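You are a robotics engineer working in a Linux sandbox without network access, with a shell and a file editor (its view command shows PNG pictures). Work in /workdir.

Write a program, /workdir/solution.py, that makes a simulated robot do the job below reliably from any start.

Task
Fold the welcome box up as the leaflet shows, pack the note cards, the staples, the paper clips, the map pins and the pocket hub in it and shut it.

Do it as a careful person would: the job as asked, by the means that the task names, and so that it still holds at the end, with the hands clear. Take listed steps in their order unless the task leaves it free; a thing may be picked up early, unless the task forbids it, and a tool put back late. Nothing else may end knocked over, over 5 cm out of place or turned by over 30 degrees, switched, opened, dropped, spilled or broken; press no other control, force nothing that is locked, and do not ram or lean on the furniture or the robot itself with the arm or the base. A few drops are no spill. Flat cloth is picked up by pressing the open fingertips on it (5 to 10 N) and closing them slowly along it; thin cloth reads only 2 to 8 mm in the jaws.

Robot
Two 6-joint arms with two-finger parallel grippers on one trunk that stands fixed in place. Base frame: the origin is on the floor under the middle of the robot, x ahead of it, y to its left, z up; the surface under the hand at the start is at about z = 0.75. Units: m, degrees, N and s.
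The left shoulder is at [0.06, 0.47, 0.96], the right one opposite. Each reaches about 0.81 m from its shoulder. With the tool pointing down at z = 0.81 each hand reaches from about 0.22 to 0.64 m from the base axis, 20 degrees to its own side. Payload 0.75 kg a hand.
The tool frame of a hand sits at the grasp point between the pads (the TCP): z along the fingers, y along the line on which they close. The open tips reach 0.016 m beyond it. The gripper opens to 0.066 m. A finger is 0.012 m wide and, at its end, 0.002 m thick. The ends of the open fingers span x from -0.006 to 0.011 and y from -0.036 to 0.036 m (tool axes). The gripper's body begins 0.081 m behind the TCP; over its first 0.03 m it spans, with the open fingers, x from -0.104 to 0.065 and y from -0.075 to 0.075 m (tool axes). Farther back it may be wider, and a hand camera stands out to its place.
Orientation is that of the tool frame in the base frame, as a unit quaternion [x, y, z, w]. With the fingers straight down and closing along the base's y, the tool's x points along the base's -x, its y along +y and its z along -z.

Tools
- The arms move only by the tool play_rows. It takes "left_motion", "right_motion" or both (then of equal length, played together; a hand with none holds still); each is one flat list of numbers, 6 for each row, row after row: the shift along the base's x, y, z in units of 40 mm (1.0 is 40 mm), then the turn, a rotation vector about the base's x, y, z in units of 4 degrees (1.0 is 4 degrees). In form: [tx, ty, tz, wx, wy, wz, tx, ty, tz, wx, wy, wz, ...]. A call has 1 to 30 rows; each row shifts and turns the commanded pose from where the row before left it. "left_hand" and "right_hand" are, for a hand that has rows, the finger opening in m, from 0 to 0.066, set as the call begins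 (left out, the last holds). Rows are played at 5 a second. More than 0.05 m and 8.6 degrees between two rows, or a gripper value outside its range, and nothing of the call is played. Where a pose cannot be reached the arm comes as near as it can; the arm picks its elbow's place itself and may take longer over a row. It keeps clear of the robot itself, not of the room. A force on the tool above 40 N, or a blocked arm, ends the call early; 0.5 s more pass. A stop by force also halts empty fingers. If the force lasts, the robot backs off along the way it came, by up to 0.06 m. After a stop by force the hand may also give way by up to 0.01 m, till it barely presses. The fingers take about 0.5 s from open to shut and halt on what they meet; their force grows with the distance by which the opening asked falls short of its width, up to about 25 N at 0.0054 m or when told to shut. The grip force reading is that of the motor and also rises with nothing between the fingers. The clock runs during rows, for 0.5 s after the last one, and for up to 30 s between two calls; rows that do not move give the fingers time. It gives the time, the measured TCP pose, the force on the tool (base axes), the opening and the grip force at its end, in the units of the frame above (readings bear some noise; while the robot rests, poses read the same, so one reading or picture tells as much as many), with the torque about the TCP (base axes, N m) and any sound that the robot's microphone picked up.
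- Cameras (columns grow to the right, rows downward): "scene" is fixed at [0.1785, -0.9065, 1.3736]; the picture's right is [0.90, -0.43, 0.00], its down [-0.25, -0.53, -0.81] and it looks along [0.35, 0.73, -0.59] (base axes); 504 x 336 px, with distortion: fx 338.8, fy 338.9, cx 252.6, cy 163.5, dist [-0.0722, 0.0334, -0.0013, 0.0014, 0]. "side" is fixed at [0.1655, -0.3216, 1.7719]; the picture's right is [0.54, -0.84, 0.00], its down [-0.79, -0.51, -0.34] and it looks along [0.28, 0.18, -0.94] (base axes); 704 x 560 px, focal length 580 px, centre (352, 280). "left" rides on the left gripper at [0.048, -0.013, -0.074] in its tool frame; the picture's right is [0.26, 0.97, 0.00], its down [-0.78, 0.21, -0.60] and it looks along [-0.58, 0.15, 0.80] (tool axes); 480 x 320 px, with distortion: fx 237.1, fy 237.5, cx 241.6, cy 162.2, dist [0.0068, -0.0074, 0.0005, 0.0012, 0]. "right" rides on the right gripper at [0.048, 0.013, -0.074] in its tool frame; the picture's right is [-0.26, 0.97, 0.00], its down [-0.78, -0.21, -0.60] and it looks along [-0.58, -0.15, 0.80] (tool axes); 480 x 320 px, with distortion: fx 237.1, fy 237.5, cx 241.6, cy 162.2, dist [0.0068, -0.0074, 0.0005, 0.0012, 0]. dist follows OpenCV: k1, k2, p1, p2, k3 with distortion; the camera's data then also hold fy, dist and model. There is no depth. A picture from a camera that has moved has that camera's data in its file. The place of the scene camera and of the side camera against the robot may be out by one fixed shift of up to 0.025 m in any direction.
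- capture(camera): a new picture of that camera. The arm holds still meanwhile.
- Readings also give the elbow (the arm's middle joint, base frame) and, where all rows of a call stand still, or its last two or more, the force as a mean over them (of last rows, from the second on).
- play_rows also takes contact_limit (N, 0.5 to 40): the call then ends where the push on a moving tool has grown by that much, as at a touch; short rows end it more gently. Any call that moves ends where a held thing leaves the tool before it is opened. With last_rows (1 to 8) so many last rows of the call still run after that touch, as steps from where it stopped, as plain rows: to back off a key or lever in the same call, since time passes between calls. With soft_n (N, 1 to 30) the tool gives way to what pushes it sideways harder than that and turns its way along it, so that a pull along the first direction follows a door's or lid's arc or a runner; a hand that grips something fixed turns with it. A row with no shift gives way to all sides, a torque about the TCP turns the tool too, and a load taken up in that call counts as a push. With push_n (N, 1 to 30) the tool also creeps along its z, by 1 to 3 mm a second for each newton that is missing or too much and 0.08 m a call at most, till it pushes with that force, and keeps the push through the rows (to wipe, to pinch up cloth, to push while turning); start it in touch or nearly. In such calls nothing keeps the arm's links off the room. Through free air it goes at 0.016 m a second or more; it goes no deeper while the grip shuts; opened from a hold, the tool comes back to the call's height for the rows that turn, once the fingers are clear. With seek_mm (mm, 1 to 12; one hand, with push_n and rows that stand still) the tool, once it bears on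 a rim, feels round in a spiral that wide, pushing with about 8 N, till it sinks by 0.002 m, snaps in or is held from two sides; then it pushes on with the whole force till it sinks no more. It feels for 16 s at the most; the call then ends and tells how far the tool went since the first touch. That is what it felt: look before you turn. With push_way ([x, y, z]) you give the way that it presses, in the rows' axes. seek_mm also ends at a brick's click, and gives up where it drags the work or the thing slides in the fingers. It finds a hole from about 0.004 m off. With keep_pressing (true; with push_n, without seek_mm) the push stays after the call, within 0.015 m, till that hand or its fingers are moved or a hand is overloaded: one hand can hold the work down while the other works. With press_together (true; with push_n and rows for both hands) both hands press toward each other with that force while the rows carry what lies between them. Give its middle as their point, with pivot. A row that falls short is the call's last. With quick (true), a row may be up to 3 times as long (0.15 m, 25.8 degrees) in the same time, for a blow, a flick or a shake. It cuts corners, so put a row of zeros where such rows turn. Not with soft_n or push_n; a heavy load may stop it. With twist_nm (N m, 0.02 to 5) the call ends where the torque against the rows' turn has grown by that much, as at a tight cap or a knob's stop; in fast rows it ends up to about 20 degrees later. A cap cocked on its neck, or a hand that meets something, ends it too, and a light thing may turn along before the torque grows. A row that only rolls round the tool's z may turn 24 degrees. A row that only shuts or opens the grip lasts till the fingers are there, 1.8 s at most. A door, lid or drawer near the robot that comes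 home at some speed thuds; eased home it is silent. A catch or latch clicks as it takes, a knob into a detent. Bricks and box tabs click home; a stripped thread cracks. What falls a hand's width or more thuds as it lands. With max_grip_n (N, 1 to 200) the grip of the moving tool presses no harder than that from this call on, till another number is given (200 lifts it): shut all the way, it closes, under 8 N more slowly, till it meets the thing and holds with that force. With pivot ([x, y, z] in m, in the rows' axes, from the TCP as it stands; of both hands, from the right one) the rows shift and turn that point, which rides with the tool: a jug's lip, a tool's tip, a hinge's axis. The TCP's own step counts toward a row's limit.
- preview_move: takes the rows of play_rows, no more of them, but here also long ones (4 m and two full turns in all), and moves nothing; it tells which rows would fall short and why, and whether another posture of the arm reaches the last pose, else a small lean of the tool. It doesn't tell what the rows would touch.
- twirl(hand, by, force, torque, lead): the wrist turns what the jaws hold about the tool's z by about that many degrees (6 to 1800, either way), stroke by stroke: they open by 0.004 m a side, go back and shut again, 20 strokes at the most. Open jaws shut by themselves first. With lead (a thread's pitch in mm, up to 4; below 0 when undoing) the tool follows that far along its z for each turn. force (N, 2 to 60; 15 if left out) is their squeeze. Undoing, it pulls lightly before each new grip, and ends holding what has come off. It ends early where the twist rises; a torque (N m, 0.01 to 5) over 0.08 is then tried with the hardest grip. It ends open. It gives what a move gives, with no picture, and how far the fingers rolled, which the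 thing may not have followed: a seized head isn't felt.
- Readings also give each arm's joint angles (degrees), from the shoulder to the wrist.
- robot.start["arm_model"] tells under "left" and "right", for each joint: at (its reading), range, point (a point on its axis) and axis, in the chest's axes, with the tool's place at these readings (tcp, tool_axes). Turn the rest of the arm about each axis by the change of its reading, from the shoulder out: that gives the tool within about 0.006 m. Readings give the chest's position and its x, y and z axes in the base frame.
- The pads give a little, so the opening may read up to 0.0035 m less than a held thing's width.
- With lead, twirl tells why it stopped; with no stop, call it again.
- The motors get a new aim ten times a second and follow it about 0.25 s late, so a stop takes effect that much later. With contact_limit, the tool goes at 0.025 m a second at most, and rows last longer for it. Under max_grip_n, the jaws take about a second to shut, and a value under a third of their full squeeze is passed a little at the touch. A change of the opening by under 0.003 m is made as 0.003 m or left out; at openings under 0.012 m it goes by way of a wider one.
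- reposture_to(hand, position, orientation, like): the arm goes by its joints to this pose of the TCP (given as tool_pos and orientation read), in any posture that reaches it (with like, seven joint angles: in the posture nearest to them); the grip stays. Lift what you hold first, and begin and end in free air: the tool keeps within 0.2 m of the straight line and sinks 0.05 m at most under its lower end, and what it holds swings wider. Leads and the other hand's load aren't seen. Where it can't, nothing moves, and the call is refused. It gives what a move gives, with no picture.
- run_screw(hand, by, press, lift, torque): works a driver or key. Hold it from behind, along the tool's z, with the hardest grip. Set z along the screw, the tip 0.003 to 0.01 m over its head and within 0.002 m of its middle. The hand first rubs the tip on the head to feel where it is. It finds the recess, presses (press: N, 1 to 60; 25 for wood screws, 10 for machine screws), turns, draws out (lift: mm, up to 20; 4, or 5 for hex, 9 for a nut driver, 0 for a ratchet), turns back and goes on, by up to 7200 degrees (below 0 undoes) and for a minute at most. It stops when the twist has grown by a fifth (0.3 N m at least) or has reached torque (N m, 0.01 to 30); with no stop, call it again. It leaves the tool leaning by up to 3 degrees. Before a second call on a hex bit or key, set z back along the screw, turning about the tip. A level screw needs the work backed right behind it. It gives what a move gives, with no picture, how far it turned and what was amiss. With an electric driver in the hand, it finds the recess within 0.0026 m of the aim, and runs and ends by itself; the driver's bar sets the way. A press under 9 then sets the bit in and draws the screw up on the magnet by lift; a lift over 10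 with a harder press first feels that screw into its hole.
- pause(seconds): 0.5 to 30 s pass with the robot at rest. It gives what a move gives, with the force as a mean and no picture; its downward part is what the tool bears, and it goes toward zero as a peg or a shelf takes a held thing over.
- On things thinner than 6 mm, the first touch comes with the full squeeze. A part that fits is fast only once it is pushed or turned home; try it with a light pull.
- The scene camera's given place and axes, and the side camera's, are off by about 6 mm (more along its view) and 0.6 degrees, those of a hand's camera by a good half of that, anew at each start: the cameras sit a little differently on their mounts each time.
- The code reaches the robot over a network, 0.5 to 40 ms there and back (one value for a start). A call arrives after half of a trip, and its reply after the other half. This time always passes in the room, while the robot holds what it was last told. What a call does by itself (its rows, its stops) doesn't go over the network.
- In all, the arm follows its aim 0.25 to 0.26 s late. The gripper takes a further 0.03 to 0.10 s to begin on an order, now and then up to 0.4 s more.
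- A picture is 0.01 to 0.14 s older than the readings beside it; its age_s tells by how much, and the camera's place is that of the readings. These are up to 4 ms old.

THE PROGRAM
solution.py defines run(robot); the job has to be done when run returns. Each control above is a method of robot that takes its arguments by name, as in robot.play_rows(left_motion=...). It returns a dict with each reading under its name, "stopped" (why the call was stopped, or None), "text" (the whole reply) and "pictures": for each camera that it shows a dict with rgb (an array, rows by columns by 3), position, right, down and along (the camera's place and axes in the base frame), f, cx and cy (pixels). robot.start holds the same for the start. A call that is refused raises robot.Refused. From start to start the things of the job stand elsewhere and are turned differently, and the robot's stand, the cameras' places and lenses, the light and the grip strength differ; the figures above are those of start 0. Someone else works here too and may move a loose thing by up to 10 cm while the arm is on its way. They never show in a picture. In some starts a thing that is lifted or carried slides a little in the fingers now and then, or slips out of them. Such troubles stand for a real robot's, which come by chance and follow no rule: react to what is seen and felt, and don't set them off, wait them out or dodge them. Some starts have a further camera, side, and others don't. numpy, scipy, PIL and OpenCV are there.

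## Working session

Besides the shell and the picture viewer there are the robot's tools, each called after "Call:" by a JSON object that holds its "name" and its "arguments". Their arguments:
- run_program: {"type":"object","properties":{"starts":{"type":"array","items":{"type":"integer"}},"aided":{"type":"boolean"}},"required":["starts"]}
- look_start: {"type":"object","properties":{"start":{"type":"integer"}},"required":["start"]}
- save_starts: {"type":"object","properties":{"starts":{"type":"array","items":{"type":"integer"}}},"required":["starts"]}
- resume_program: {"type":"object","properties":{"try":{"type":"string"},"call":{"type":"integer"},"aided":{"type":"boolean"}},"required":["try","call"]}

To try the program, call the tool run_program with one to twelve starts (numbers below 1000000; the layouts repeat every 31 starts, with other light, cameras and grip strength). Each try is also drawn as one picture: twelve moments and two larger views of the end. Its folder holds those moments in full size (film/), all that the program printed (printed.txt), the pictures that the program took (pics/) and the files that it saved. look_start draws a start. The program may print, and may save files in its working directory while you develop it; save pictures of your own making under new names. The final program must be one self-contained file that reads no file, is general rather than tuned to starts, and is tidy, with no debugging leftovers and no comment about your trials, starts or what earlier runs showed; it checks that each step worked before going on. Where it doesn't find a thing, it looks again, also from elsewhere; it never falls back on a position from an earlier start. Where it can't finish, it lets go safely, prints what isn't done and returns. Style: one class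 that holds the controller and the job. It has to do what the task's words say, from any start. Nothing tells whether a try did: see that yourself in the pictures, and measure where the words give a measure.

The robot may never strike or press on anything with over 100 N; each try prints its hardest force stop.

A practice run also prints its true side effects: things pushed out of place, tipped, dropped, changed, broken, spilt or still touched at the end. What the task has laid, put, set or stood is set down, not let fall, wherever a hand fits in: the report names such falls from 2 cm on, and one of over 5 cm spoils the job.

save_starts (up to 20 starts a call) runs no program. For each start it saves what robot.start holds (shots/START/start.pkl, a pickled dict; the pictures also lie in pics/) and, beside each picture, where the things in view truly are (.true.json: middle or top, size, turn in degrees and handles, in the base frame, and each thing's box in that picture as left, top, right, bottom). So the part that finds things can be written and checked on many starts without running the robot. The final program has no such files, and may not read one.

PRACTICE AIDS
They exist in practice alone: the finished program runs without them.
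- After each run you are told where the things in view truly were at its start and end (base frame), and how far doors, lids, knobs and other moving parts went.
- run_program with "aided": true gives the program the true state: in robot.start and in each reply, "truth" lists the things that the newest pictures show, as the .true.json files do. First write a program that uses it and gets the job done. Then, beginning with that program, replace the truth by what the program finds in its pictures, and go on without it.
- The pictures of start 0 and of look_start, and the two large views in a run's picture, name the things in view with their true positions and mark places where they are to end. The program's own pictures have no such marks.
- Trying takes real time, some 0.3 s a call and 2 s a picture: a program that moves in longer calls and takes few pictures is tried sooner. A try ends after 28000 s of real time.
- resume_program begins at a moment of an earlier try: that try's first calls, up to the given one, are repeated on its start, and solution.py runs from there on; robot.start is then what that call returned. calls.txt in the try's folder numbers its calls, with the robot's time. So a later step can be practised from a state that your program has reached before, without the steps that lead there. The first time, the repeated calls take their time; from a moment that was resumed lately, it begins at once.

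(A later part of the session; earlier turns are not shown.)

```bash
cd /workdir && cat p/7pack.py; cat p/dev.py
```

```text
    # ------------------------------------------------------------------ the goods

    def in_box(self, T):
        return outside(apply(inverse(self.place), T[:3, 3]), (-0.1, -0.075, -1), (0.1, 0.08, 1)) < 0

    def resting(self, T):
        """The level pose under this one, on the box's floor, the tray or the table."""
        on_tray = outside(apply(inverse(self.tray), T[:3, 3])[:2], -TRAY[:2], TRAY[:2]) < 0
        return pose((*T[:2, 3], TABLE + (BOARD if self.in_box(T) else 0.004 * on_tray)), rot_z(heading(T)))

    def spot(self, view, name, near, reach):
        """Where one of the goods shows in a picture, or None."""
        found = find_good(view, GOODS[name], self.resting(near), reach)
        self.score = found.score
        if found.score > (0.42 if reach < 0.01 or self.in_box(found.pose) else 0.53 if GOODS[name].colour else 0.61):
            self.goods[name] = self.resting(found.pose)
            return self.goods[name]

    def glance(self, name, near, distance, reach):
        """Looks at a place for one of the goods, and notes the others whose places aren't known yet."""
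        view = self.peer(nearer_hand(self.tray), near[:3, 3], distance, near[:3, 3])
        for other in GOODS.keys() - self.goods.keys() - {name}:
            self.spot(view, other, near, reach)
        return self.spot(view, name, near, reach)

    def seek(self, name):
        """Looks where one of the goods was, on the tray, in the box and between, till a view aimed at it shows it."""
        ends = [self.tray @ pose((0, y, 0)) for y in (0.08, -0.08)]
        for distance, reach in ((0.28, 0.13), (0.38, 0.22)):
            for near in (self.goods.get(name, self.tray), *ends, self.place, blend(self.tray, self.place, 0.5)):
                with suppress(Trouble):
                    found = self.glance(name, near, distance, reach)
                    if found is not None and norm(found[:2, 3] - near[:2, 3]) > 0.04:
                        found = self.glance(name, found, 0.28, 0.13)
                    if found is not None:
                        return
        raise Trouble(f"the {name} can't be found")

    def grips(self, name, turns, most):
        """The grips on one of the goods, in its own frame, that a hand reaches with ease."""
        grips = []
        for hand, turn, tilt, lean in product(SHOULDER, turns, (0, 10, -10, 18, -18, 30, -30, 42, -42), (0, 10, -10)):
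            grip = tip_at(pose(R=rot_z(rad(turn))), (-0.00022 * tilt, 0, 0.004 + 0.00008 * abs(tilt) + 0.0002 * abs(lean)),
                          rot_x(rad(lean)) @ rot_y(rad(tilt)) @ DOWN, (0.0025, 0, TIP))
            strain = -ease(joints_for(hand, self.goods[name] @ grip))
            if abs(tilt) <= most and strain < 15:
                grips.append(Rec(hand=hand, grip=grip, cost=0.6 * strain + 0.03 * abs(tilt) + 0.4 * abs(lean)))
        return grips

    def carry_way(self, name, grips, goals):
        """To take one of the goods by one of these grips to one of these goals, given with their costs."""
        least = min((grip.cost for grip in grips), default=0)
        ways = [Rec(hand=grip.hand, grip=grip.grip, goal=goal, cost=grip.cost - least + cost) for grip, (cost, goal) in product(grips, goals)]
        return self.best(ways, lambda way, s, z: pose((0, 0, z)) @ blend(self.goods[name], way.goal, s) @ way.grip,
                         [(0, 0.035), (0.25, 0.064), (0.6, 0.064), (1, 0.064), (1, 0.026), (1, 0 if self.in_box(goals[0][1]) else 0.026)], 0.022, touch=TABLE + 0.03)

    def stand_off(self, way, T):
        """The pose behind a grip from which the hand's camera sees most of the thing at this pose."""
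        for aside, back in ((0.016, 0.07), (0, 0.07), (0, 0.055), (-0.01, 0.045)):
            q = joints_for(way.hand, T @ way.grip @ pose((aside, 0, -back)))
            if joint_room(q) > 2 and self.room(way.hand, [q], WIDE) > -0.004:
                return forward(way.hand, q)
        return way.poses[0]

    def carry(self, name, way):
        """Looks at one of the goods once more from close by, takes it and sets it down."""
        hand, width = way.hand, np.abs(way.grip[:2, 1]) @ GOODS[name].size[:2]
        was = self.goods.pop(name)
        self.travel(hand, self.stand_off(way, was), opening=WIDE, max_grip_n=200)
        now = self.spot(self.snap(hand), name, was, 0.007)
        if now is None or norm(now[:3, 3] - was[:3, 3]) > 0.015 or norm(now - was) > 0.3:
            raise Trouble(f"the {name} moved")
        for aside in (0, 0.007, -0.007):  # where a finger comes down on the thing, it tries beside that
            grip = now @ way.grip @ pose((0, aside, 0))
            self.move(hand, pose((0, 0, 0.024)) @ grip, opening=width + 0.018)
            self.true_up(hand)
            self.move(hand, grip, speed=0.04)
            if self.tool(hand)[2, 3] < grip[2, 3] + 0.008:
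                break
            self.move(hand, pose((0, 0, 0.024)) @ grip)
        else:
            raise Trouble(f"a finger came down on the {name}")
        self.set_down.discard(name)
        self.stay(hand, 3, opening=0, max_grip_n=9)
        self.await_jaws(hand)
        self.note(hand, "gripped")
        for path in (way.poses[:1], way.poses[1:5], [pose((0, 0, -0.001)) @ way.goal @ way.grip]):
            if abs(self.opening(hand) - width) > 0.006:
                raise Trouble(f"the {name} slipped")
            try:
                self.move(hand, *path, speed=0.1 if len(path) > 1 else 0.04)
            except Trouble:  # what is still held goes back to where it lay
                self.travel(hand, now @ way.grip, way.poses[1][2, 3])
                raise
            self.note(hand, "carried")
            if len(path) > 1:
                self.true_up(hand)
        self.stay(hand, 2, opening=width + 0.005)
        self.goods[name] = way.goal
        self.set_down.add(name)
        self.move(hand, way.poses[3], speed=0.06)

    def is_packed(self, name):
        """Tells whether one of the goods was set down in the box, clear of where the lid's wings and flap go."""
        corners = np.array(list(product((-0.5, 0.5), (-0.5, 0.5), [0]))) * GOODS[name].size
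        corners = apply(inverse(self.place) @ self.goods[name], corners)
        return name in self.set_down and outside(corners, (-0.089, -0.067, -1), (0.089, 0.08, 1)).max() < 0

    def bring_nearer(self, name):
        """Sets one of the goods down on a free spot of the tray where the hands get at it better."""
        goals = []
        for x, y, turn in product((-0.035, 0.035), np.linspace(-0.1, 0.1, 7), rad(range(0, 360, 30))):
            T = self.resting(self.tray @ pose((x, y, 0), rot_z(turn)))
            if all(norm(T[:3, 3] - there[:3, 3]) > 0.065 for other, there in self.goods.items() if other != name):
                goals.append((40 * norm(T[:2, 3] - (0.3, 0)) + 12 * abs((T[:3, 3] - SHOULDER[nearer_hand(T)]) @ T[:3, 1]), T))
        way = self.carry_way(name, self.grips(name, range(0, 360, 90 if GOODS[name].size[0] < 0.06 else 180), 42), goals)
        if not way:
            raise Trouble(f"the {name} can't be reached")
        self.carry(name, way)

    def packing_way(self, name):
        """To carry one of the goods to its place, with the box slid to where that is easy."""
        x, y = GOODS[name].berth
        grips = self.grips(name, (0, 180), 18 if y < 0 else 42)
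        if not grips:
            raise Trouble(f"the {name} can't be gripped")
        return self.arrange(lambda: self.carry_way(name, grips, [(0, self.place @ pose((x, y, BOARD), rot_z(turn))) for turn in rad([90, -90])]))

    def pack(self, name):
        """Puts one of the goods in its place in the box."""
        self.seek(name)
        if self.is_packed(name):
            return
        try:
            way = self.packing_way(name)
        except Trouble:
            self.bring_nearer(name)
            way = self.packing_way(name)
        self.p("carry", way.hand, round(way.score), deg(way.grip[:2, 2]).round())
        self.carry(name, way)
        if self.spot(self.look(way.hand), name, way.goal, 0.02) is None or not self.is_packed(name):
            raise Trouble(f"the {name} didn't come to lie in the box")


import sys, pickle, copy, time, traceback
np.set_printoptions(precision=4,suppress=True,linewidth=200)
KNOWN=('taken','stopped','text','t','truth','pictures','chest position','chest axes','arm_model')
def short(k): return ''.join(w[0] for w in k.split())
class Dev(BoxPacker):
    def __init__(s,robot,state=None):
        super().__init__(robot); s.log=[]; s.calls=[]; s.truth={}; s.n=0; s.out=[]; s.states={}; s.last={}; s.gauge=np.eye(4)
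        if state:
            s.__dict__.update(pickle.load(open(f'/workdir/runs/{state[0]}/states.pkl','rb'))[state[1]])
            if state[0]<'076': s.fresh=set(s.truth); s.gauge=s.place@inverse(s.truebox())
        s.verbose=False; s.rescue=False; s.take(robot.start)
        if state:
            for h in SHOULDER: s.snap(h)
    def p(s,*a):
        if a[0] in('TROUBLE','NOT DONE'): a=(s.n,a[0],str(a[1]).split(':')[0],'/'.join(f.name for f in traceback.extract_tb(a[1].__traceback__)[1:] if f.name[0]!='<'))
        s.out.append(' '.join(str(x) for x in a)); open('live.txt','a').write(s.out[-1]+'\n')
    def mark(s,name=None):
        views={h:getattr(a,'view',None) for h,a in s.arm.items()}
        for a in s.arm.values(): a.view=None
        s.states[s.n]=copy.deepcopy({k:v for k,v in s.__dict__.items() if k not in('robot','reading','log','out','states','light','calls') and not callable(v)})
        for h,a in s.arm.items(): a.view=views[h]
        if name: s.p('MARK',name,s.n,'t',s.reading['t'])
    def call(s,control,**a):
        s.n+=1; r=s.take(super().call(control,**a))
        st=[f for f in traceback.extract_stack() if f.name not in('<module>','call','play','move','stay','wait','persist','<lambda>','work','job','run')]
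        s.calls.append(dict(n=s.n,control=control,where=[(f.name,f.lineno) for f in st[-3:]],stop=r.get('stopped'),t=s.reading['t'],**{h:dict(F=s.reading[h+'_ft_force'],M=s.reading[h+'_moment'],op=s.opening(h),g=s.reading[h+'_grasp_force'],q=s.joints(h),aim=A.q,ff=A.force,lag=A.lag,cmd=A.command,read=s.read_joints(h)) for h,A in s.arm.items()}))
        if control=='capture':
            c=a['camera']; s.log.append(dict(cam=c,tag=str(s.n),pic=r['pictures'][c],r={k:v for k,v in s.reading.items() if k not in('pictures','truth','text')},truth=dict(s.truth),fresh=s.fresh))
        return r
    def take(s,r):
        s.fresh=set()
        for t in r.get('truth') or []:
            k=t['name'].replace('welcome box ',''); s.truth[k]=t; s.fresh.add(k)
        if r.get('stopped'): s.p(s.n,'gave' if 'left the tool' in r['stopped'] else 'STOP '+r['stopped'][11:].split('(the read')[0].replace('the force on the tool passed its limit at',''))
        for k in r:
            if k not in KNOWN and not k.startswith(('left_','right_','stopped in')) and 'allow a turn' not in k and k!='stops so far': s.p(s.n,'NOTE',k[:60],':',str(r[k])[:90])
        return r
    def cap(s,c): s.call('capture',camera=c)
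    def truebox(s):
        tr=s.truth; a=[(0,0)];b=[tr['welcome box']['centre'][:2]]
        for k,p in PANELS.items():
            if p.parent=='floor' and k in s.fresh: a.append(p.crease[:2,3]);b.append(tr[k]['pivot'][:2])
        a=np.array(a)@[1,1j];b=np.array(b)@[1,1j]
        yaw=np.angle(((b-b.mean())*np.conj(a-a.mean())).sum()+0.01*np.exp(1j*rad(tr['welcome box']['yaw']))); c=b.mean()-a.mean()*np.exp(1j*yaw)
        return s.gauge@pose([c.real,c.imag,0.75],rot_z(yaw))
    def perr(s,A,B=None):
        B=s.truebox() if B is None else B
        return ' '.join(f'{v:.1f}' for v in (*(A[:2,3]-B[:2,3])*1000,deg(wrap(2*(heading(A)-heading(B))))/2))
    def shown(s,k,t):
        new=abs(s.last.get(k,0)-t['now'])>1.2
        if new: s.last[k]=t['now']
        return new
    def tr(s):
        if 'welcome box' not in s.fresh: return ''
        b=s.truth['welcome box']
        return ' '.join(map(str,['@',*b['centre'][:2],round(b['yaw'])%360,f"tilt{b['tilt']}" if b['tilt'] else '',*[short(k)+'='+str(round(t['now'])) for k,t in s.truth.items() if 'now' in t and k in s.fresh and s.shown(k,t)]]))
    def note(s,h,tag=''):
        if not s.verbose: return
        if isinstance(s.verbose,str): s.cap(OTHER[h] if s.verbose=='other' else s.verbose)
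        B=s.place[:3,:3]; s.mark()
        s.p(f'{s.n:3d}',tag,'e',*(B.T@(s.tool(h)[:3,3]-s.aim(h)[:3,3])*1000).round().astype(int),'F',*(B.T@s.reading[h+'_ft_force']).round().astype(int),'op',round(s.opening(h)*1000,1),round(s.reading[h+'_grasp_force']),s.tr())
    def track(s,view,expected,names,reach,earlier=None):
        s.log[-1]['track']=dict(pose=view.pose,mask=np.packbits(np.isnan(view.shade)),names=names,reach=reach,place=s.place,angle=dict(expected),second=bool(earlier))
        f=super().track(view,expected,names,reach,earlier)
        if "welcome box" in s.fresh and expected!=s.angle and abs(expected["front wall"]-s.truth["front wall"]["now"])>20: s.p(s.n,"alt",round(f.hits),round(f.share,2)); return f
        if 'welcome box' in s.fresh:
            bad={k:round(f.angles[k]-s.truth[k]['now']) for k in PANELS if k in s.fresh and abs(f.angles[k]-s.truth[k]['now'])>2.5 and ('ear' not in k or k in names or s.angle[k])}
            s.p(s.n,'look' if earlier or not names or not face_on(view,f.angles,names[0]) else 'face',view.hand[0],'' if f.sure else 'UNSURE',f'{f.hits:.0f} {f.share:.2f} err',s.perr(f.place),*[f'{short(k)}{v:+d}' for k,v in bad.items()],s.tr())
            if s.rescue and f.sure and (any(abs(v)>8 for v in bad.values()) or norm(f.place[:2,3]-s.truebox()[:2,3])>0.008):
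                s.p('RESCUE'); f.place=s.truebox(); f.angles.update({k:s.truth[k]['now'] for k in bad}); s.angle.update({k:s.truth[k]['now'] for k in bad})
        else: s.p(s.n,'look',view.hand[0],f.sure,f'{f.hits:.0f} {f.share:.2f}',*[f'{short(k)}={f.angles[k]:.0f}' for k in names])
        return f
    def spot(s,view,name,near,reach):
        f=super().spot(view,name,near,reach); s.log[-1].setdefault('spots',[]).append((name,near,reach,view.pose))
        if name==s.now: s.p(s.n,'spot',short(name),f'{s.score:.2f}',name in s.fresh and f is not None and s.perr(f,s.item(name)),s.inbox(name))
        return f
    def item(s,k): return s.gauge@pose(s.truth[k]['centre'],rot_z(rad(s.truth[k]['yaw'])))
    def inbox(s,k):
        T=inverse(s.truebox())@s.item(k)
        return f"in {(T[:3,3]*1000).round()} {deg(heading(T))%180:.0f} t{s.truth[k]['tilt']}" if k in s.fresh and norm(T[:2,3])<.13 else ''
    def pack(s,name):
        s.now=name; s.mark(); super().pack(name)
    def look(s,*a,**k):
        v=super().look(*a,**k); s.mark(); return v
    def shift_box(s,goal):
        s.p('shift to',goal[:2,3].round(3),round(deg(heading(goal)))%360); super().shift_box(goal)
    def survey(s):
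        super().survey(); cv2.imwrite('light.png',np.uint8(np.clip(np.nan_to_num(s.light[2]),0,1.2)*200)[::-1,::-1])
        for h,a in s.arm.items(): s.p(h,deg(a.offset).round(1),(a.eye[:3,3]*1000).round(1))
        if s.truth:
            s.fresh=set(s.truth); t=s.truth.get('goods tray')
            s.p('box err',s.perr(s.place),s.tr(),'tray err',t and s.perr(s.tray,pose(t['centre'],rot_z(rad(t['yaw'])))),'edge',s.near_limit[1][[0,-1]].round(3))
            s.gauge=s.place@inverse(s.truebox())
        s.mark('surveyed')
def run(robot):
    t0=time.time(); d=Dev(robot,STATE)
    try: job(d)
    except Exception: d.p('EXC',repr(sys.exc_info()[1]),*[f'{f.name}:{f.lineno}' for f in traceback.extract_tb(sys.exc_info()[2])[1:]])
    d.p('real',round(time.time()-t0),'cpu',round(time.process_time()),'sim',d.reading['t'],'calls',d.n)
    pickle.dump(d.log,open('log.pkl','wb')); pickle.dump(d.calls,open('calls.pkl','wb')); pickle.dump(d.states,open('states.pkl','wb')); open('out.txt','w').write('\n'.join(d.out)+'\n')
```

```bash
cd /workdir && cat p/3see.py
```

```text
    # ------------------------------------------------------------------ seeing

    def snap(self, camera):
        """A new picture; one from a hand gets its true place, and the fingers are blanked out."""
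        view = view_of(self.call("capture", camera=camera)["pictures"][camera])
        if camera in self.arm:
            view.hand, view.q, view.read = camera, self.read_joints(camera), view.pose
            view.seat = inverse(self.read_pose(camera)) @ view.read
            points = hand_points(round(self.opening(camera), 3))[0]
            for side in (1, -1):
                finger = apply(self.read_pose(camera), points[(side * points[:, 1] >= 0) & (points[:, 2] > -0.06)])
                cv2.fillConvexPoly(view.hidden, cv2.convexHull(np.int32(project(view, finger))), np.nan)
            view.shade, view.pose = view.shade + view.hidden, self.true_camera(view)
            self.arm[camera].view = view
        return view

    def true_camera(self, view):
        arm = self.arm[view.hand]
        return arm.mount @ forward(view.hand, view.q + arm.offset) @ inverse(forward(view.hand, view.q)) @ view.read @ arm.eye

    def viewpoints(self, hand, target, distances, swings=(0,)):
        """Joint angles at which the hand's camera sees a point of the room past the fingers."""
        found = []
        for distance, tilt, swing, roll in product(distances, (-15, 5, 25, 40, 52), swings, range(-150, 151, 30)):
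            q = joints_for(hand, leaning(hand, target, tilt, roll, swing) @ pose((0, 0, TIP - distance)) @ inverse(SIGHT))
            easy = joint_room(q) > 15 and q[4] > rad(20) and (abs(q[:4]) < rad([75, 90, 135, 110])).all()
            if easy and self.room(hand, [q], WIDE) > 0.025:
                found.append(q)
        return found

    def peer(self, hand, target, distance, above, tried=(), wanted=()):
        """A picture of a point and the wanted ones, from as nearly above another as is easy, unlike the tried views."""
        def cost(q):
            arm, tool = self.arm[hand], forward(hand, q)
            hidden = np.isnan(sample(arm.view.hidden, project(arm.view, np.array([target, *wanted]), tool @ arm.view.seat)))
            return norm(q - arm.q) + 8 * norm((tool @ SIGHT)[:2, 3] - above[:2]) + 6 * hidden.mean()

        options = [q for q in self.viewpoints(hand, target, (distance, distance + 0.06)) if all(norm(q - view.q) > 0.8 for view in tried)]
        if not options:
            raise Trouble(f"the {hand} hand gets no new view")
        self.travel(hand, forward(hand, min(options, key=cost)), opening=WIDE, max_grip_n=200)
        return self.snap(hand)

    def survey(self):
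        """Finds the blank, starting from the other fixed camera where the first one doesn't lead to it."""
        for camera in ("scene", "side" if "side" in self.robot.start["pictures"] else "scene"):
            with suppress(Trouble):
                return self.survey_from(camera)
        self.survey_from("scene")

    def survey_from(self, camera):
        """Finds the blank, and learns from pictures of it how far the joints and the hands' cameras are off."""
        for step, hand in product((self.sync, self.park), SHOULDER):
            step(hand)
        scene = self.snap(camera)
        places = [pose((0.45, 0, TABLE), rot_z(rad(a))) for a in range(0, 360, 2)]
        self.place = search_box(scene, places, self.angle, np.array([0.2, 0.45]), 0.004)[0]
        views = [view for hand in SHOULDER for view in self.circle_blank(hand)]
        if not self.calibrate(views):
            raise Trouble("the blank isn't to be found")
        rough = search_box(scene, [self.place], self.angle, 0.06, 0.004)[0]
        scene.pose = self.place @ inverse(rough) @ scene.pose
        scene.pose = fit_box(scene, self.place, self.angle, doubts_of(0.01, 0.5, 0, 0)).camera
        self.map_table(views + [scene])
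        self.map_table(views + [scene, self.peer(nearer_hand(self.tray), self.tray[:3, 3], 0.36, self.tray[:3, 3])])

    def circle_blank(self, hand):
        """Pictures of the flat blank from postures that are far apart."""
        target = min(apply(self.place, [(0, -0.03, 0), (0, 0.06, 0)]), key=lambda point: norm(point - SHOULDER[hand]))
        options = [q for q in self.viewpoints(hand, target, (0.28, 0.38, 0.45), (-60, 0, 60)) if forward(hand, q)[2, 3] > TABLE + 0.17]
        chosen, views = options[:1], []
        while 0 < len(chosen) < 8:
            chosen.append(max(options, key=lambda q: norm((q - chosen) * (1, 1, 1, 1, 1, 0.6), axis=1).min()))
        for q in sorted(chosen, key=lambda q: q[5]):
            with suppress(Trouble):
                self.travel(hand, forward(hand, q), opening=WIDE)
                views.append(self.snap(hand))
        self.park(hand)
        return views

    def place_view(self, view):
        """Works out from where against the flat blank a picture was taken; tells whether that came out clearly."""
        view.pose = self.true_camera(view)
        places = [self.place @ pose((0, 0, z), rot_matrix(rad(turn)))
                  for z, *turn in product((0, -0.013, 0.013), (0, -3.5, 3.5), (0, -3.5, 3.5), range(-8, 9, 2))]
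        view.pose = self.place @ inverse(search_box(view, places, self.angle, 0.09, 0.003)[0]) @ view.pose
        for _ in range(2):
            fit = fit_box(view, self.place, self.angle, doubts_of(0.02, 3.5, 0, 0))
            view.pose = fit.camera
        spread = np.linalg.inv(fit.known[:6, :6] + np.eye(6)) + np.diag(doubts_of(0.0007, 0.13, 0, 0)[:6] ** 2)
        view.from_blank, view.trust = inverse(self.place) @ fit.camera, np.linalg.cholesky(np.linalg.inv(spread))
        return fit.hits > 35 and fit.share > 0.58

    def calibrate(self, views):
        """Fits the arms' mounts and zero errors, the cameras' seats and the blank's place; tells if the views agree."""
        def misses(x):
            self.place = rough @ pose((*0.03 * x[:2], 0), rot_z(0.03 * x[2]))
            for (hand, arm), own in zip(self.arm.items(), x[3:].reshape(2, 6, 3)):
                arm.offset = np.r_[0.012 * own[0], 0.04 * own[1]]
                arm.eye = pose((0.004, 0.004, 0.006) * own[2], rot_matrix(0.006 * own[3]))
                arm.mount = pose(SHOULDER[hand] + (0.007, 0.007, 0.003) * own[4], rot_matrix(0.006 * own[5])) @ pose(-SHOULDER[hand])
            errors = [inverse(self.place @ view.from_blank) @ self.true_camera(view) for view in placed]
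            return np.reshape([np.r_[E[:3, 3], rot_vector(E[:3, :3])] @ view.trust for E, view in zip(errors, placed)], (-1, 6))

        def all_misses(x):
            return np.r_[x, misses(x).ravel(), np.ravel([project(own[0], CORNERS, own[0].seat @ self.arm[own[0].hand].eye) - pixels
                                                         for own, pixels in zip(by_hand, corners)])]

        rough, placed = self.place, []
        by_hand = [own for own in ([view for view in views if view.hand == hand] for hand in SHOULDER) if len(own) > 3]
        corners = [finger_corners(own) for own in by_hand]
        for _ in range(2):
            placed += [view for view in views if not any(view is other for other in placed) and self.place_view(view)]
            while placed:
                off = norm(misses(least_squares(all_misses, np.zeros(39), method="lm").x), axis=1)
                if off.max() < 7:
                    break
                del placed[off.argmax()]
        self.p("cal", *off.round().astype(int))
        for view in views:
            view.pose = self.true_camera(view)
        return all(sum(view.hand == hand for view in placed) >= 5 for hand in SHOULDER)

    def map_table(self, views):
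        """Finds the table's near edge and the tray: what is dark from everywhere isn't the table's top."""
        cell, low = 0.004, np.array([0.1, -0.7])
        points = grid(low, (0.85, 0.7), cell)
        around = apply(self.place, grid((-0.13, -0.16), (0.13, 0.3), 0.01, 0))
        lights, ys = [], np.linspace(-0.6, 0.3, 90)
        for view in views:
            white = view.rgb.min(2)
            level = max(np.percentile(np.nan_to_num(sample(white, project(view, around))), 88), np.percentile(white, 88))
            lights.append(sample(white, project(view, points)) / level)
        light, lights = np.fmax.reduce(lights), np.float32(lights)
        steps = np.clip(np.log((lights[:, 2:] + 0.01) / (lights[:, :-2] + 0.01)), -0.1, 0.15) * (np.minimum(lights[:, 2:], lights[:, :-2]) > 0.3)
        steps = np.nansum(steps, 0)  # only an edge at the table's height is at one place in all views
        steps -= gaussian_filter1d(steps, 3, axis=0)
        steps *= outside(apply(inverse(self.place), points[1:-1]), (-0.15, -0.16, -1), (0.15, 0.29, 1)) > 0.005

        def rise(line):
            return np.nansum(sample(steps, np.dstack([ys - low[1], np.polyval(line, ys) - low[0] - cell]) / cell))

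        self.near_limit = ys, np.polyval(max(product(np.arange(-0.2, 0.22, 0.005), np.arange(0.08, self.place[0, 3] - 0.05, 0.002)), key=rise), ys)
        self.light = steps, rise
        dark = np.float32(light < 0.65) * (points[..., 0] > np.interp(points[..., 1], *self.near_limit))
        spots, window = [], grid((-0.2, -0.2), (0.201, 0.201), cell, 0)
        for turn in rad(range(0, 180, 2)):
            gap = outside(window @ rot_z(turn), -TRAY, TRAY)
            match = cv2.filter2D(dark, -1, np.float32(np.clip(-gap / 0.006, -1, 1) * (gap < 0.02)))
            match = cv2.blur(match, (5, 5)) * (norm(points - self.place[:3, 3], axis=2) < 0.5) * (points[..., 0] < 0.62)
            spots.append((match.max(), pose(points.reshape(-1, 3)[match.argmax()], rot_z(turn))))
        self.tray = max(spots, key=lambda spot: spot[0])[1]
        self.light += light,

        # The table is known to be free as far back as the blank and the tray lie.
        blank = apply(self.place, grid((-0.149, -0.16), (0.15, 0.3), 0.0149, 0)).reshape(-1, 3)
        taken = np.vstack([blank, apply(self.tray, grid(-TRAY[:2] - 0.03, TRAY[:2] + 0.03, 0.01, 0)).reshape(-1, 3)])
        self.far_limit = ys, [np.max(taken[:, 0] + 0.03 - 0.6 * abs(taken[:, 1] - y), initial=max(0.555, x + 0.33)) for y, x in zip(*self.near_limit)]

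    def track(self, view, expected, names, reach, earlier=None):
        """Fits the box to a picture, starting with and without the named panels, whose angles may have changed."""
        places = [self.place @ pose(R=rot_z(a)) for a in np.arange(-6 * reach, 6.01 * reach, 0.025)]
        fits = []
        for angles in (expected, expected | dict.fromkeys(names, np.nan))[:1 + bool(names)]:
            loose = {name: 0.2 if angle == 0 else 2 for name, angle in angles.items()}
            place = search_box(view, places, angles, reach, 0.002)[0]
            view.place, angles = fit_box(view, place, angles, doubts_of(0.0006, 0.1, 0.005, 2, [*loose.values()])).place, dict(expected)
            for name in names:
                def clarity(angle):
                    return (sum(find_edges(one, one.pose, one.place, angles | {name: angle}, 2.5).clarity for one in (view, earlier) if one)
                            - 0.02 * abs(angle - expected[name]))

                least = -56 if "ear" in name else max(-3, angles[name] - 80)
                angles[name] = max(np.arange(least, min(125, angles[name] + 35), 2.0), key=clarity)
                loose[name] = 2 if face_on(view, angles, name) else 8
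            fits.append(fit_box(view, view.place, angles, doubts_of(0.0006, 0.1, 0.005, 2, [*loose.values()])))
        fit = max(fits, key=lambda fit: fit.hits * fit.share)
        fit.sure = (fit.share > 0.6 and fit.hits > 20 and fit.doubts[6:8].max() < 0.0015
                    and all(doubt < (3.5 if angle > 55 else 7) for doubt, angle in zip(fit.doubts[9:], fit.angles.values())))
        fit.angles |= {name: angle for name, angle in expected.items() if name not in names and not 0 < angle < 75}
        return fit

    def sight(self, hand, target, above, names, states, earlier=None):
        """A view of the box, with the place and the angles that it shows; in doubt, from elsewhere too."""
        views = []
        ear_tips = [apply(self.crease(name), rot_y(-angle) @ (0.07, 0, 0)) for name in names if "ear" in name for angle in rad(range(-50, 101, 25))]
        for distance, reach in ((0.3, 0.035), (0.3, 0.06), (0.38, 0.13), (0.33, 0.13), (0.27, 0.13))[:2 if earlier else 5]:
            views.append(view := self.peer(hand, target, distance, above, views, ear_tips))
            for reach in sorted({reach, max(reach, 0.08)}):
                fit = max((self.track(view, self.angle | state, names, reach, earlier) for state in states), key=lambda fit: fit.hits * fit.share)
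                if fit.share > 0.68:
                    break
            if fit.sure:
                view.place, view.angles = fit.place, fit.angles
                return view
        raise Trouble("the box can't be made out")

    def look(self, hand, *names, states=({},)):
        """Finds the box again, how the named panels stand and which state it is in."""
        frames = panel_frames(self.place, self.angle)
        target = np.mean([apply(frames[name], np.mean(PANELS[name].extent, 0)) for name in ("floor", *names[:1])], 0)
        above = apply(self.crease(names[0], 0, True), (0.04 if "ear" in names[0] else 0.17, 0, 0)) if names else target
        view = self.sight(hand, target, above, names, states)
        self.place = view.place
        if names and face_on(view, view.angles, names[0]):
            toward = partial(bearing, view, view.angles, names[0])
            eyes = [(hand, (forward(hand, q) @ SIGHT)[:3, 3]) for hand in SHOULDER for q in self.viewpoints(hand, target, (0.3, 0.36))]
            hand, eye = min(eyes, key=lambda eye: toward(eye[1]) @ toward())
            with suppress(Trouble):
                slanted = self.sight(hand, target, eye, names, states, view)
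                view.angles |= {name: slanted.angles[name] for name in names}
        self.angle = view.angles
        return view
```

```bash
cd /workdir && awk '/MARK locking/{f=1} f' runs/125_start253/out.txt | awk '/lid flap/{g=1} g' | head -50 | cut -c1-200; echo; awk '/MARK packing the map pins/{f=1} f' runs/125_start250/out.txt | cut -c1-200 | head -50; sed -n '/left front ear/,/MARK turning/p' runs/125_start250/out.txt | cut -c1-200
```

```text
lid flap hold 98 set 41.1 score -3
692 look r  53 0.79 err -0.5 -0.5 0.3 rs-3 ls-3 @ 0.449 -0.133 175  lf=59
lid flap hold 98 set 58.2 score -3
shift to [ 0.386 -0.102] 168
701 look r  43 0.79 err -0.4 1.1 0.1 rs-3 rfe-4 ls-3 lfe-4 @ 0.393 -0.104 167 
720 face r  54 0.84 err -0.9 -0.0 0.0 rs-3 @ 0.395 -0.111 166  bw=13 l=-1
723 look l  53 0.66 err 0.7 -1.4 -0.2 rs-3 rfe-4 lfe-4 @ 0.395 -0.111 166 
723 look l  53 0.66 err 0.7 -1.4 -0.2 rs-3 rfe-4 lfe-4 @ 0.395 -0.111 166 
739 look r  38 0.71 err -0.7 0.0 0.0 l+30 rs-3 @ 0.397 -0.119 166  bw=39 l=0
MARK raising the back wall 739 t 1558.1
741 spot mp 0.84 1.3 -0.3 -0.2 
743 spot mp 0.83 1.2 1.1 -0.2 
shift to [ 0.334 -0.058] 166
753 look r  39 0.81 err -0.1 0.4 0.2 rs-3 rfe-4 ls-3 @ 0.337 -0.059 166 
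carry left -3 [-18.   0.]
757 spot mp 0.82 1.2 1.1 -0.2 
768 look l UNSURE 31 0.44 err -0.2 -1.3 0.3 rs-3 rfe-4 @ 0.336 -0.059 166 
768 look l UNSURE 31 0.49 err 0.4 0.0 0.3 rs-3 rfe-4 @ 0.336 -0.059 166 
770 look l UNSURE 34 0.57 err 0.8 -1.1 -0.1 rs-3 rfe-4 @ 0.336 -0.059 166 
770 look l UNSURE 34 0.57 err 0.8 -1.1 -0.1 rs-3 rfe-4 @ 0.336 -0.059 166 
772 look l UNSURE 41 0.53 err 0.2 -0.5 -0.0 l+30 rs-3 rfe-4 @ 0.336 -0.059 166 
774 look l UNSURE 24 0.38 err 2.2 -5.8 1.7 l+31 rs-3 rfe-4 lfe-4 @ 0.336 -0.059 166 
776 look l UNSURE 26 0.43 err -0.2 -1.0 -0.1 rs-3 rfe-4 lfe-4 @ 0.336 -0.059 166 
776 TROUBLE the box can't be made out pack/pack/look/look/sight
778 look r UNSURE 30 0.55 err -1.9 0.0 0.4 rs-3 rfe-4 lfe-4 @ 0.336 -0.059 166 
778 look r UNSURE 30 0.55 err -1.9 0.0 0.4 rs-3 rfe-4 lfe-4 @ 0.336 -0.059 166 
781 look r  38 0.68 err 0.3 0.3 0.1 rs-3 ls-3 lfe-4 @ 0.336 -0.059 166 
781 look r  38 0.68 err 0.3 0.3 0.1 rs-3 ls-3 lfe-4 @ 0.336 -0.059 166 
784 spot mp 0.73 1.6 0.0 0.1 in [55. 43. 13.] 90 t0
MARK packing the map pins 784 t 1659.5
786 spot s 0.75 1.1 0.2 -0.2 
carry left -1 [0. 0.]
788 spot s 0.80 1.9 -0.4 -0.2 
799 look l UNSURE 32 0.52 err 0.1 -0.4 0.4 rs-3 rfe-4 @ 0.336 -0.059 166 
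799 look l UNSURE 32 0.52 err 0.1 -0.4 0.4 rs-3 rfe-4 @ 0.336 -0.059 166 
801 look l UNSURE 32 0.54 err 0.5 -0.8 -0.0 rs-3 rfe-4 @ 0.336 -0.059 166 
801 look l UNSURE 32 0.54 err 0.5 -0.8 -0.0 rs-3 rfe-4 @ 0.336 -0.059 166 
803 look l UNSURE 39 0.50 err -0.6 0.6 0.0 l+30 rs-3 rfe-4 @ 0.336 -0.059 166 
805 look l UNSURE 39 0.44 err -1.1 -0.3 0.1 l+30 rs-3 rfe-4 @ 0.336 -0.059 166 
807 look l UNSURE 30 0.54 err -0.6 1.4 0.3 rs-3 rfe-4 ls-3 lfe-4 @ 0.336 -0.059 166 
807 TROUBLE the box can't be made out pack/pack/look/look/sight
810 look r UNSURE 33 0.55 err -0.8 -0.6 0.2 l+30 ls-3 @ 0.336 -0.059 166 
810 look r UNSURE 32 0.53 err -0.8 -0.6 0.2 l+30 ls-3 @ 0.336 -0.059 166 
812 look r  34 0.63 err 0.2 0.4 0.1 rs-3 ls-3 lfe-4 @ 0.336 -0.059 166 
812 look r  33 0.61 err 0.2 0.7 -0.0 rs-3 ls-3 lfe-4 @ 0.336 -0.059 166 
815 spot s 0.72 1.5 0.7 0.2 in [ 56. -25.  11.] 90 t0
MARK packing the staples 815 t 1728.5
817 spot pc 0.72 0.5 0.9 -0.2 
carry left -7 [18.  9.]
820 spot pc 0.71 1.4 0.3 -0.2 

MARK packing the map pins 921 t 1946.2
923 spot s 0.75 0.6 2.0 -0.5 
carry left -3 [-18.   0.]
927 spot s 0.76 1.9 1.5 0.5 
938 look l  52 0.74 err 0.4 0.7 0.1 rfe-5 lfe-3 @ 0.373 -0.106 181 
938 spot s 0.73 0.4 7.2 0.6 in [ 56. -25.  11.] 90 t0
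MARK packing the staples 938 t 1977.8
940 spot pc 0.82 1.4 1.9 -0.5 
carry left -21 [-18.  -9.]
942 spot pc 0.85 1.4 1.9 0.5 
953 look l  31 0.74 err 0.1 2.4 0.4 rfe-5 lfe-3 @ 0.372 -0.106 181 
953 spot pc 0.69 0.5 2.4 -0.8 in [-51. -27.  13.] 89 t0
MARK packing the paper clips 953 t 2004.1
955 spot nc 0.75 1.7 1.6 0.5 
carry left -13 [-29.   0.]
959 spot nc 0.70 0.8 1.2 -0.5 
970 look l  69 0.80 err 1.3 -0.4 0.1 rfe-5 lfe-3 @ 0.373 -0.106 181 
970 spot nc 0.78 0.6 1.4 0.4 in [ 2.  9. 12.] 91 t0
MARK packing the note cards 970 t 2035.4
972 spot ph 0.91 1.1 -1.4 -0.5 
974 spot ph 0.90 1.0 0.9 0.5 
983 TROUBLE there is no place where the hands get at the box pack/pack/packing_way/arrange
988 look r UNSURE 25 0.60 err -2.7 -0.5 0.1 lfe-3 @ 0.373 -0.106 181  bw=38
988 look r UNSURE 25 0.60 err -2.7 -0.5 0.1 lfe-3 @ 0.373 -0.106 181 
991 look r  39 0.66 err -0.8 -0.4 0.2 ls-3 @ 0.373 -0.106 181 
991 look r  39 0.66 err -0.8 -0.4 0.2 ls-3 @ 0.373 -0.106 181 
993 spot ph 0.89 1.6 1.2 0.5 
shift to [ 0.397 -0.141] 189
1003 look r UNSURE 26 0.60 err -1.9 0.8 0.5 rs-3 rfe-5 lfe-3 @ 0.401 -0.132 190 
1003 look r UNSURE 25 0.58 err -2.1 0.8 0.5 rs-3 rfe-5 lfe-3 @ 0.401 -0.132 190 
1005 look r  35 0.79 err -0.3 0.6 0.3 rs-3 rfe-5 ls-3 lfe-3 @ 0.401 -0.132 190 
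shift to [ 0.349 -0.136] 198
1014 look r  25 0.70 err -0.2 1.0 0.6 rs-3 rfe-5 lfe-3 @ 0.36 -0.135 197 
1016 spot ph 0.94 2.4 0.5 1.5 
1025 TROUBLE there is no place where the hands get at the box pack/pack/packing_way/arrange
1030 look r  32 0.70 err -0.2 1.0 0.8 rs-3 rfe-5 ls-3 lfe-3 @ 0.36 -0.135 197 
1032 spot ph 0.90 1.3 2.2 0.5 
1034 spot ph 0.93 2.3 0.3 -0.5 
1043 TROUBLE there is no place where the hands get at the box pack/pack/packing_way/arrange
1048 look r  32 0.75 err -0.4 1.0 0.6 rs-3 rfe-5 ls-3 lfe-3 @ 0.36 -0.135 197 
1050 spot ph 0.92 1.3 2.2 -0.5 
1052 spot ph 0.91 2.5 0.4 0.5 
1061 TROUBLE there is no place where the hands get at the box pack/pack/packing_way/arrange
1064 NOT DONE there is no place where the hands get at the box persist/pack/pack/packing_way/arrange
END @ 0.36 -0.135 197  rs=92 rbe=91 bw=37 rlw=95 lf=58 llw=96 lbe=90 ls=92 clicks 2
real 2705 cpu 312 sim 2372.8 calls 1067
left front ear turn 147 set 86.9 score -6
354 look r  82 0.90 err 0.1 -0.8 0.2 rs-3 rfe+23 ls-3 @ 0.383 -0.216 174 
374 look r  70 0.77 err -3.3 -0.5 0.7 rs+10 rfe+46 ls-3 @ 0.382 -0.216 174  rs=79
right front ear turn 147 set 5.0 score -10
394 look r  67 0.73 err -0.9 -1.3 0.1 rs+10 rfe+34 ls-3 @ 0.382 -0.215 174 
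right front ear turn 158 set -7.5 score -8
415 look r  77 0.81 err -2.9 -0.6 0.4 rs+10 ls-3 @ 0.382 -0.214 174 
right front ear turn 168 set -38.9 score -9
436 look r  75 0.94 err -0.9 -0.7 0.3 rs-3 ls-3 @ 0.381 -0.215 174  rfe=86 rs=92
right front ear turn 168 set 84.9 score -9
MARK turning the ears in 436 t 974.2
```

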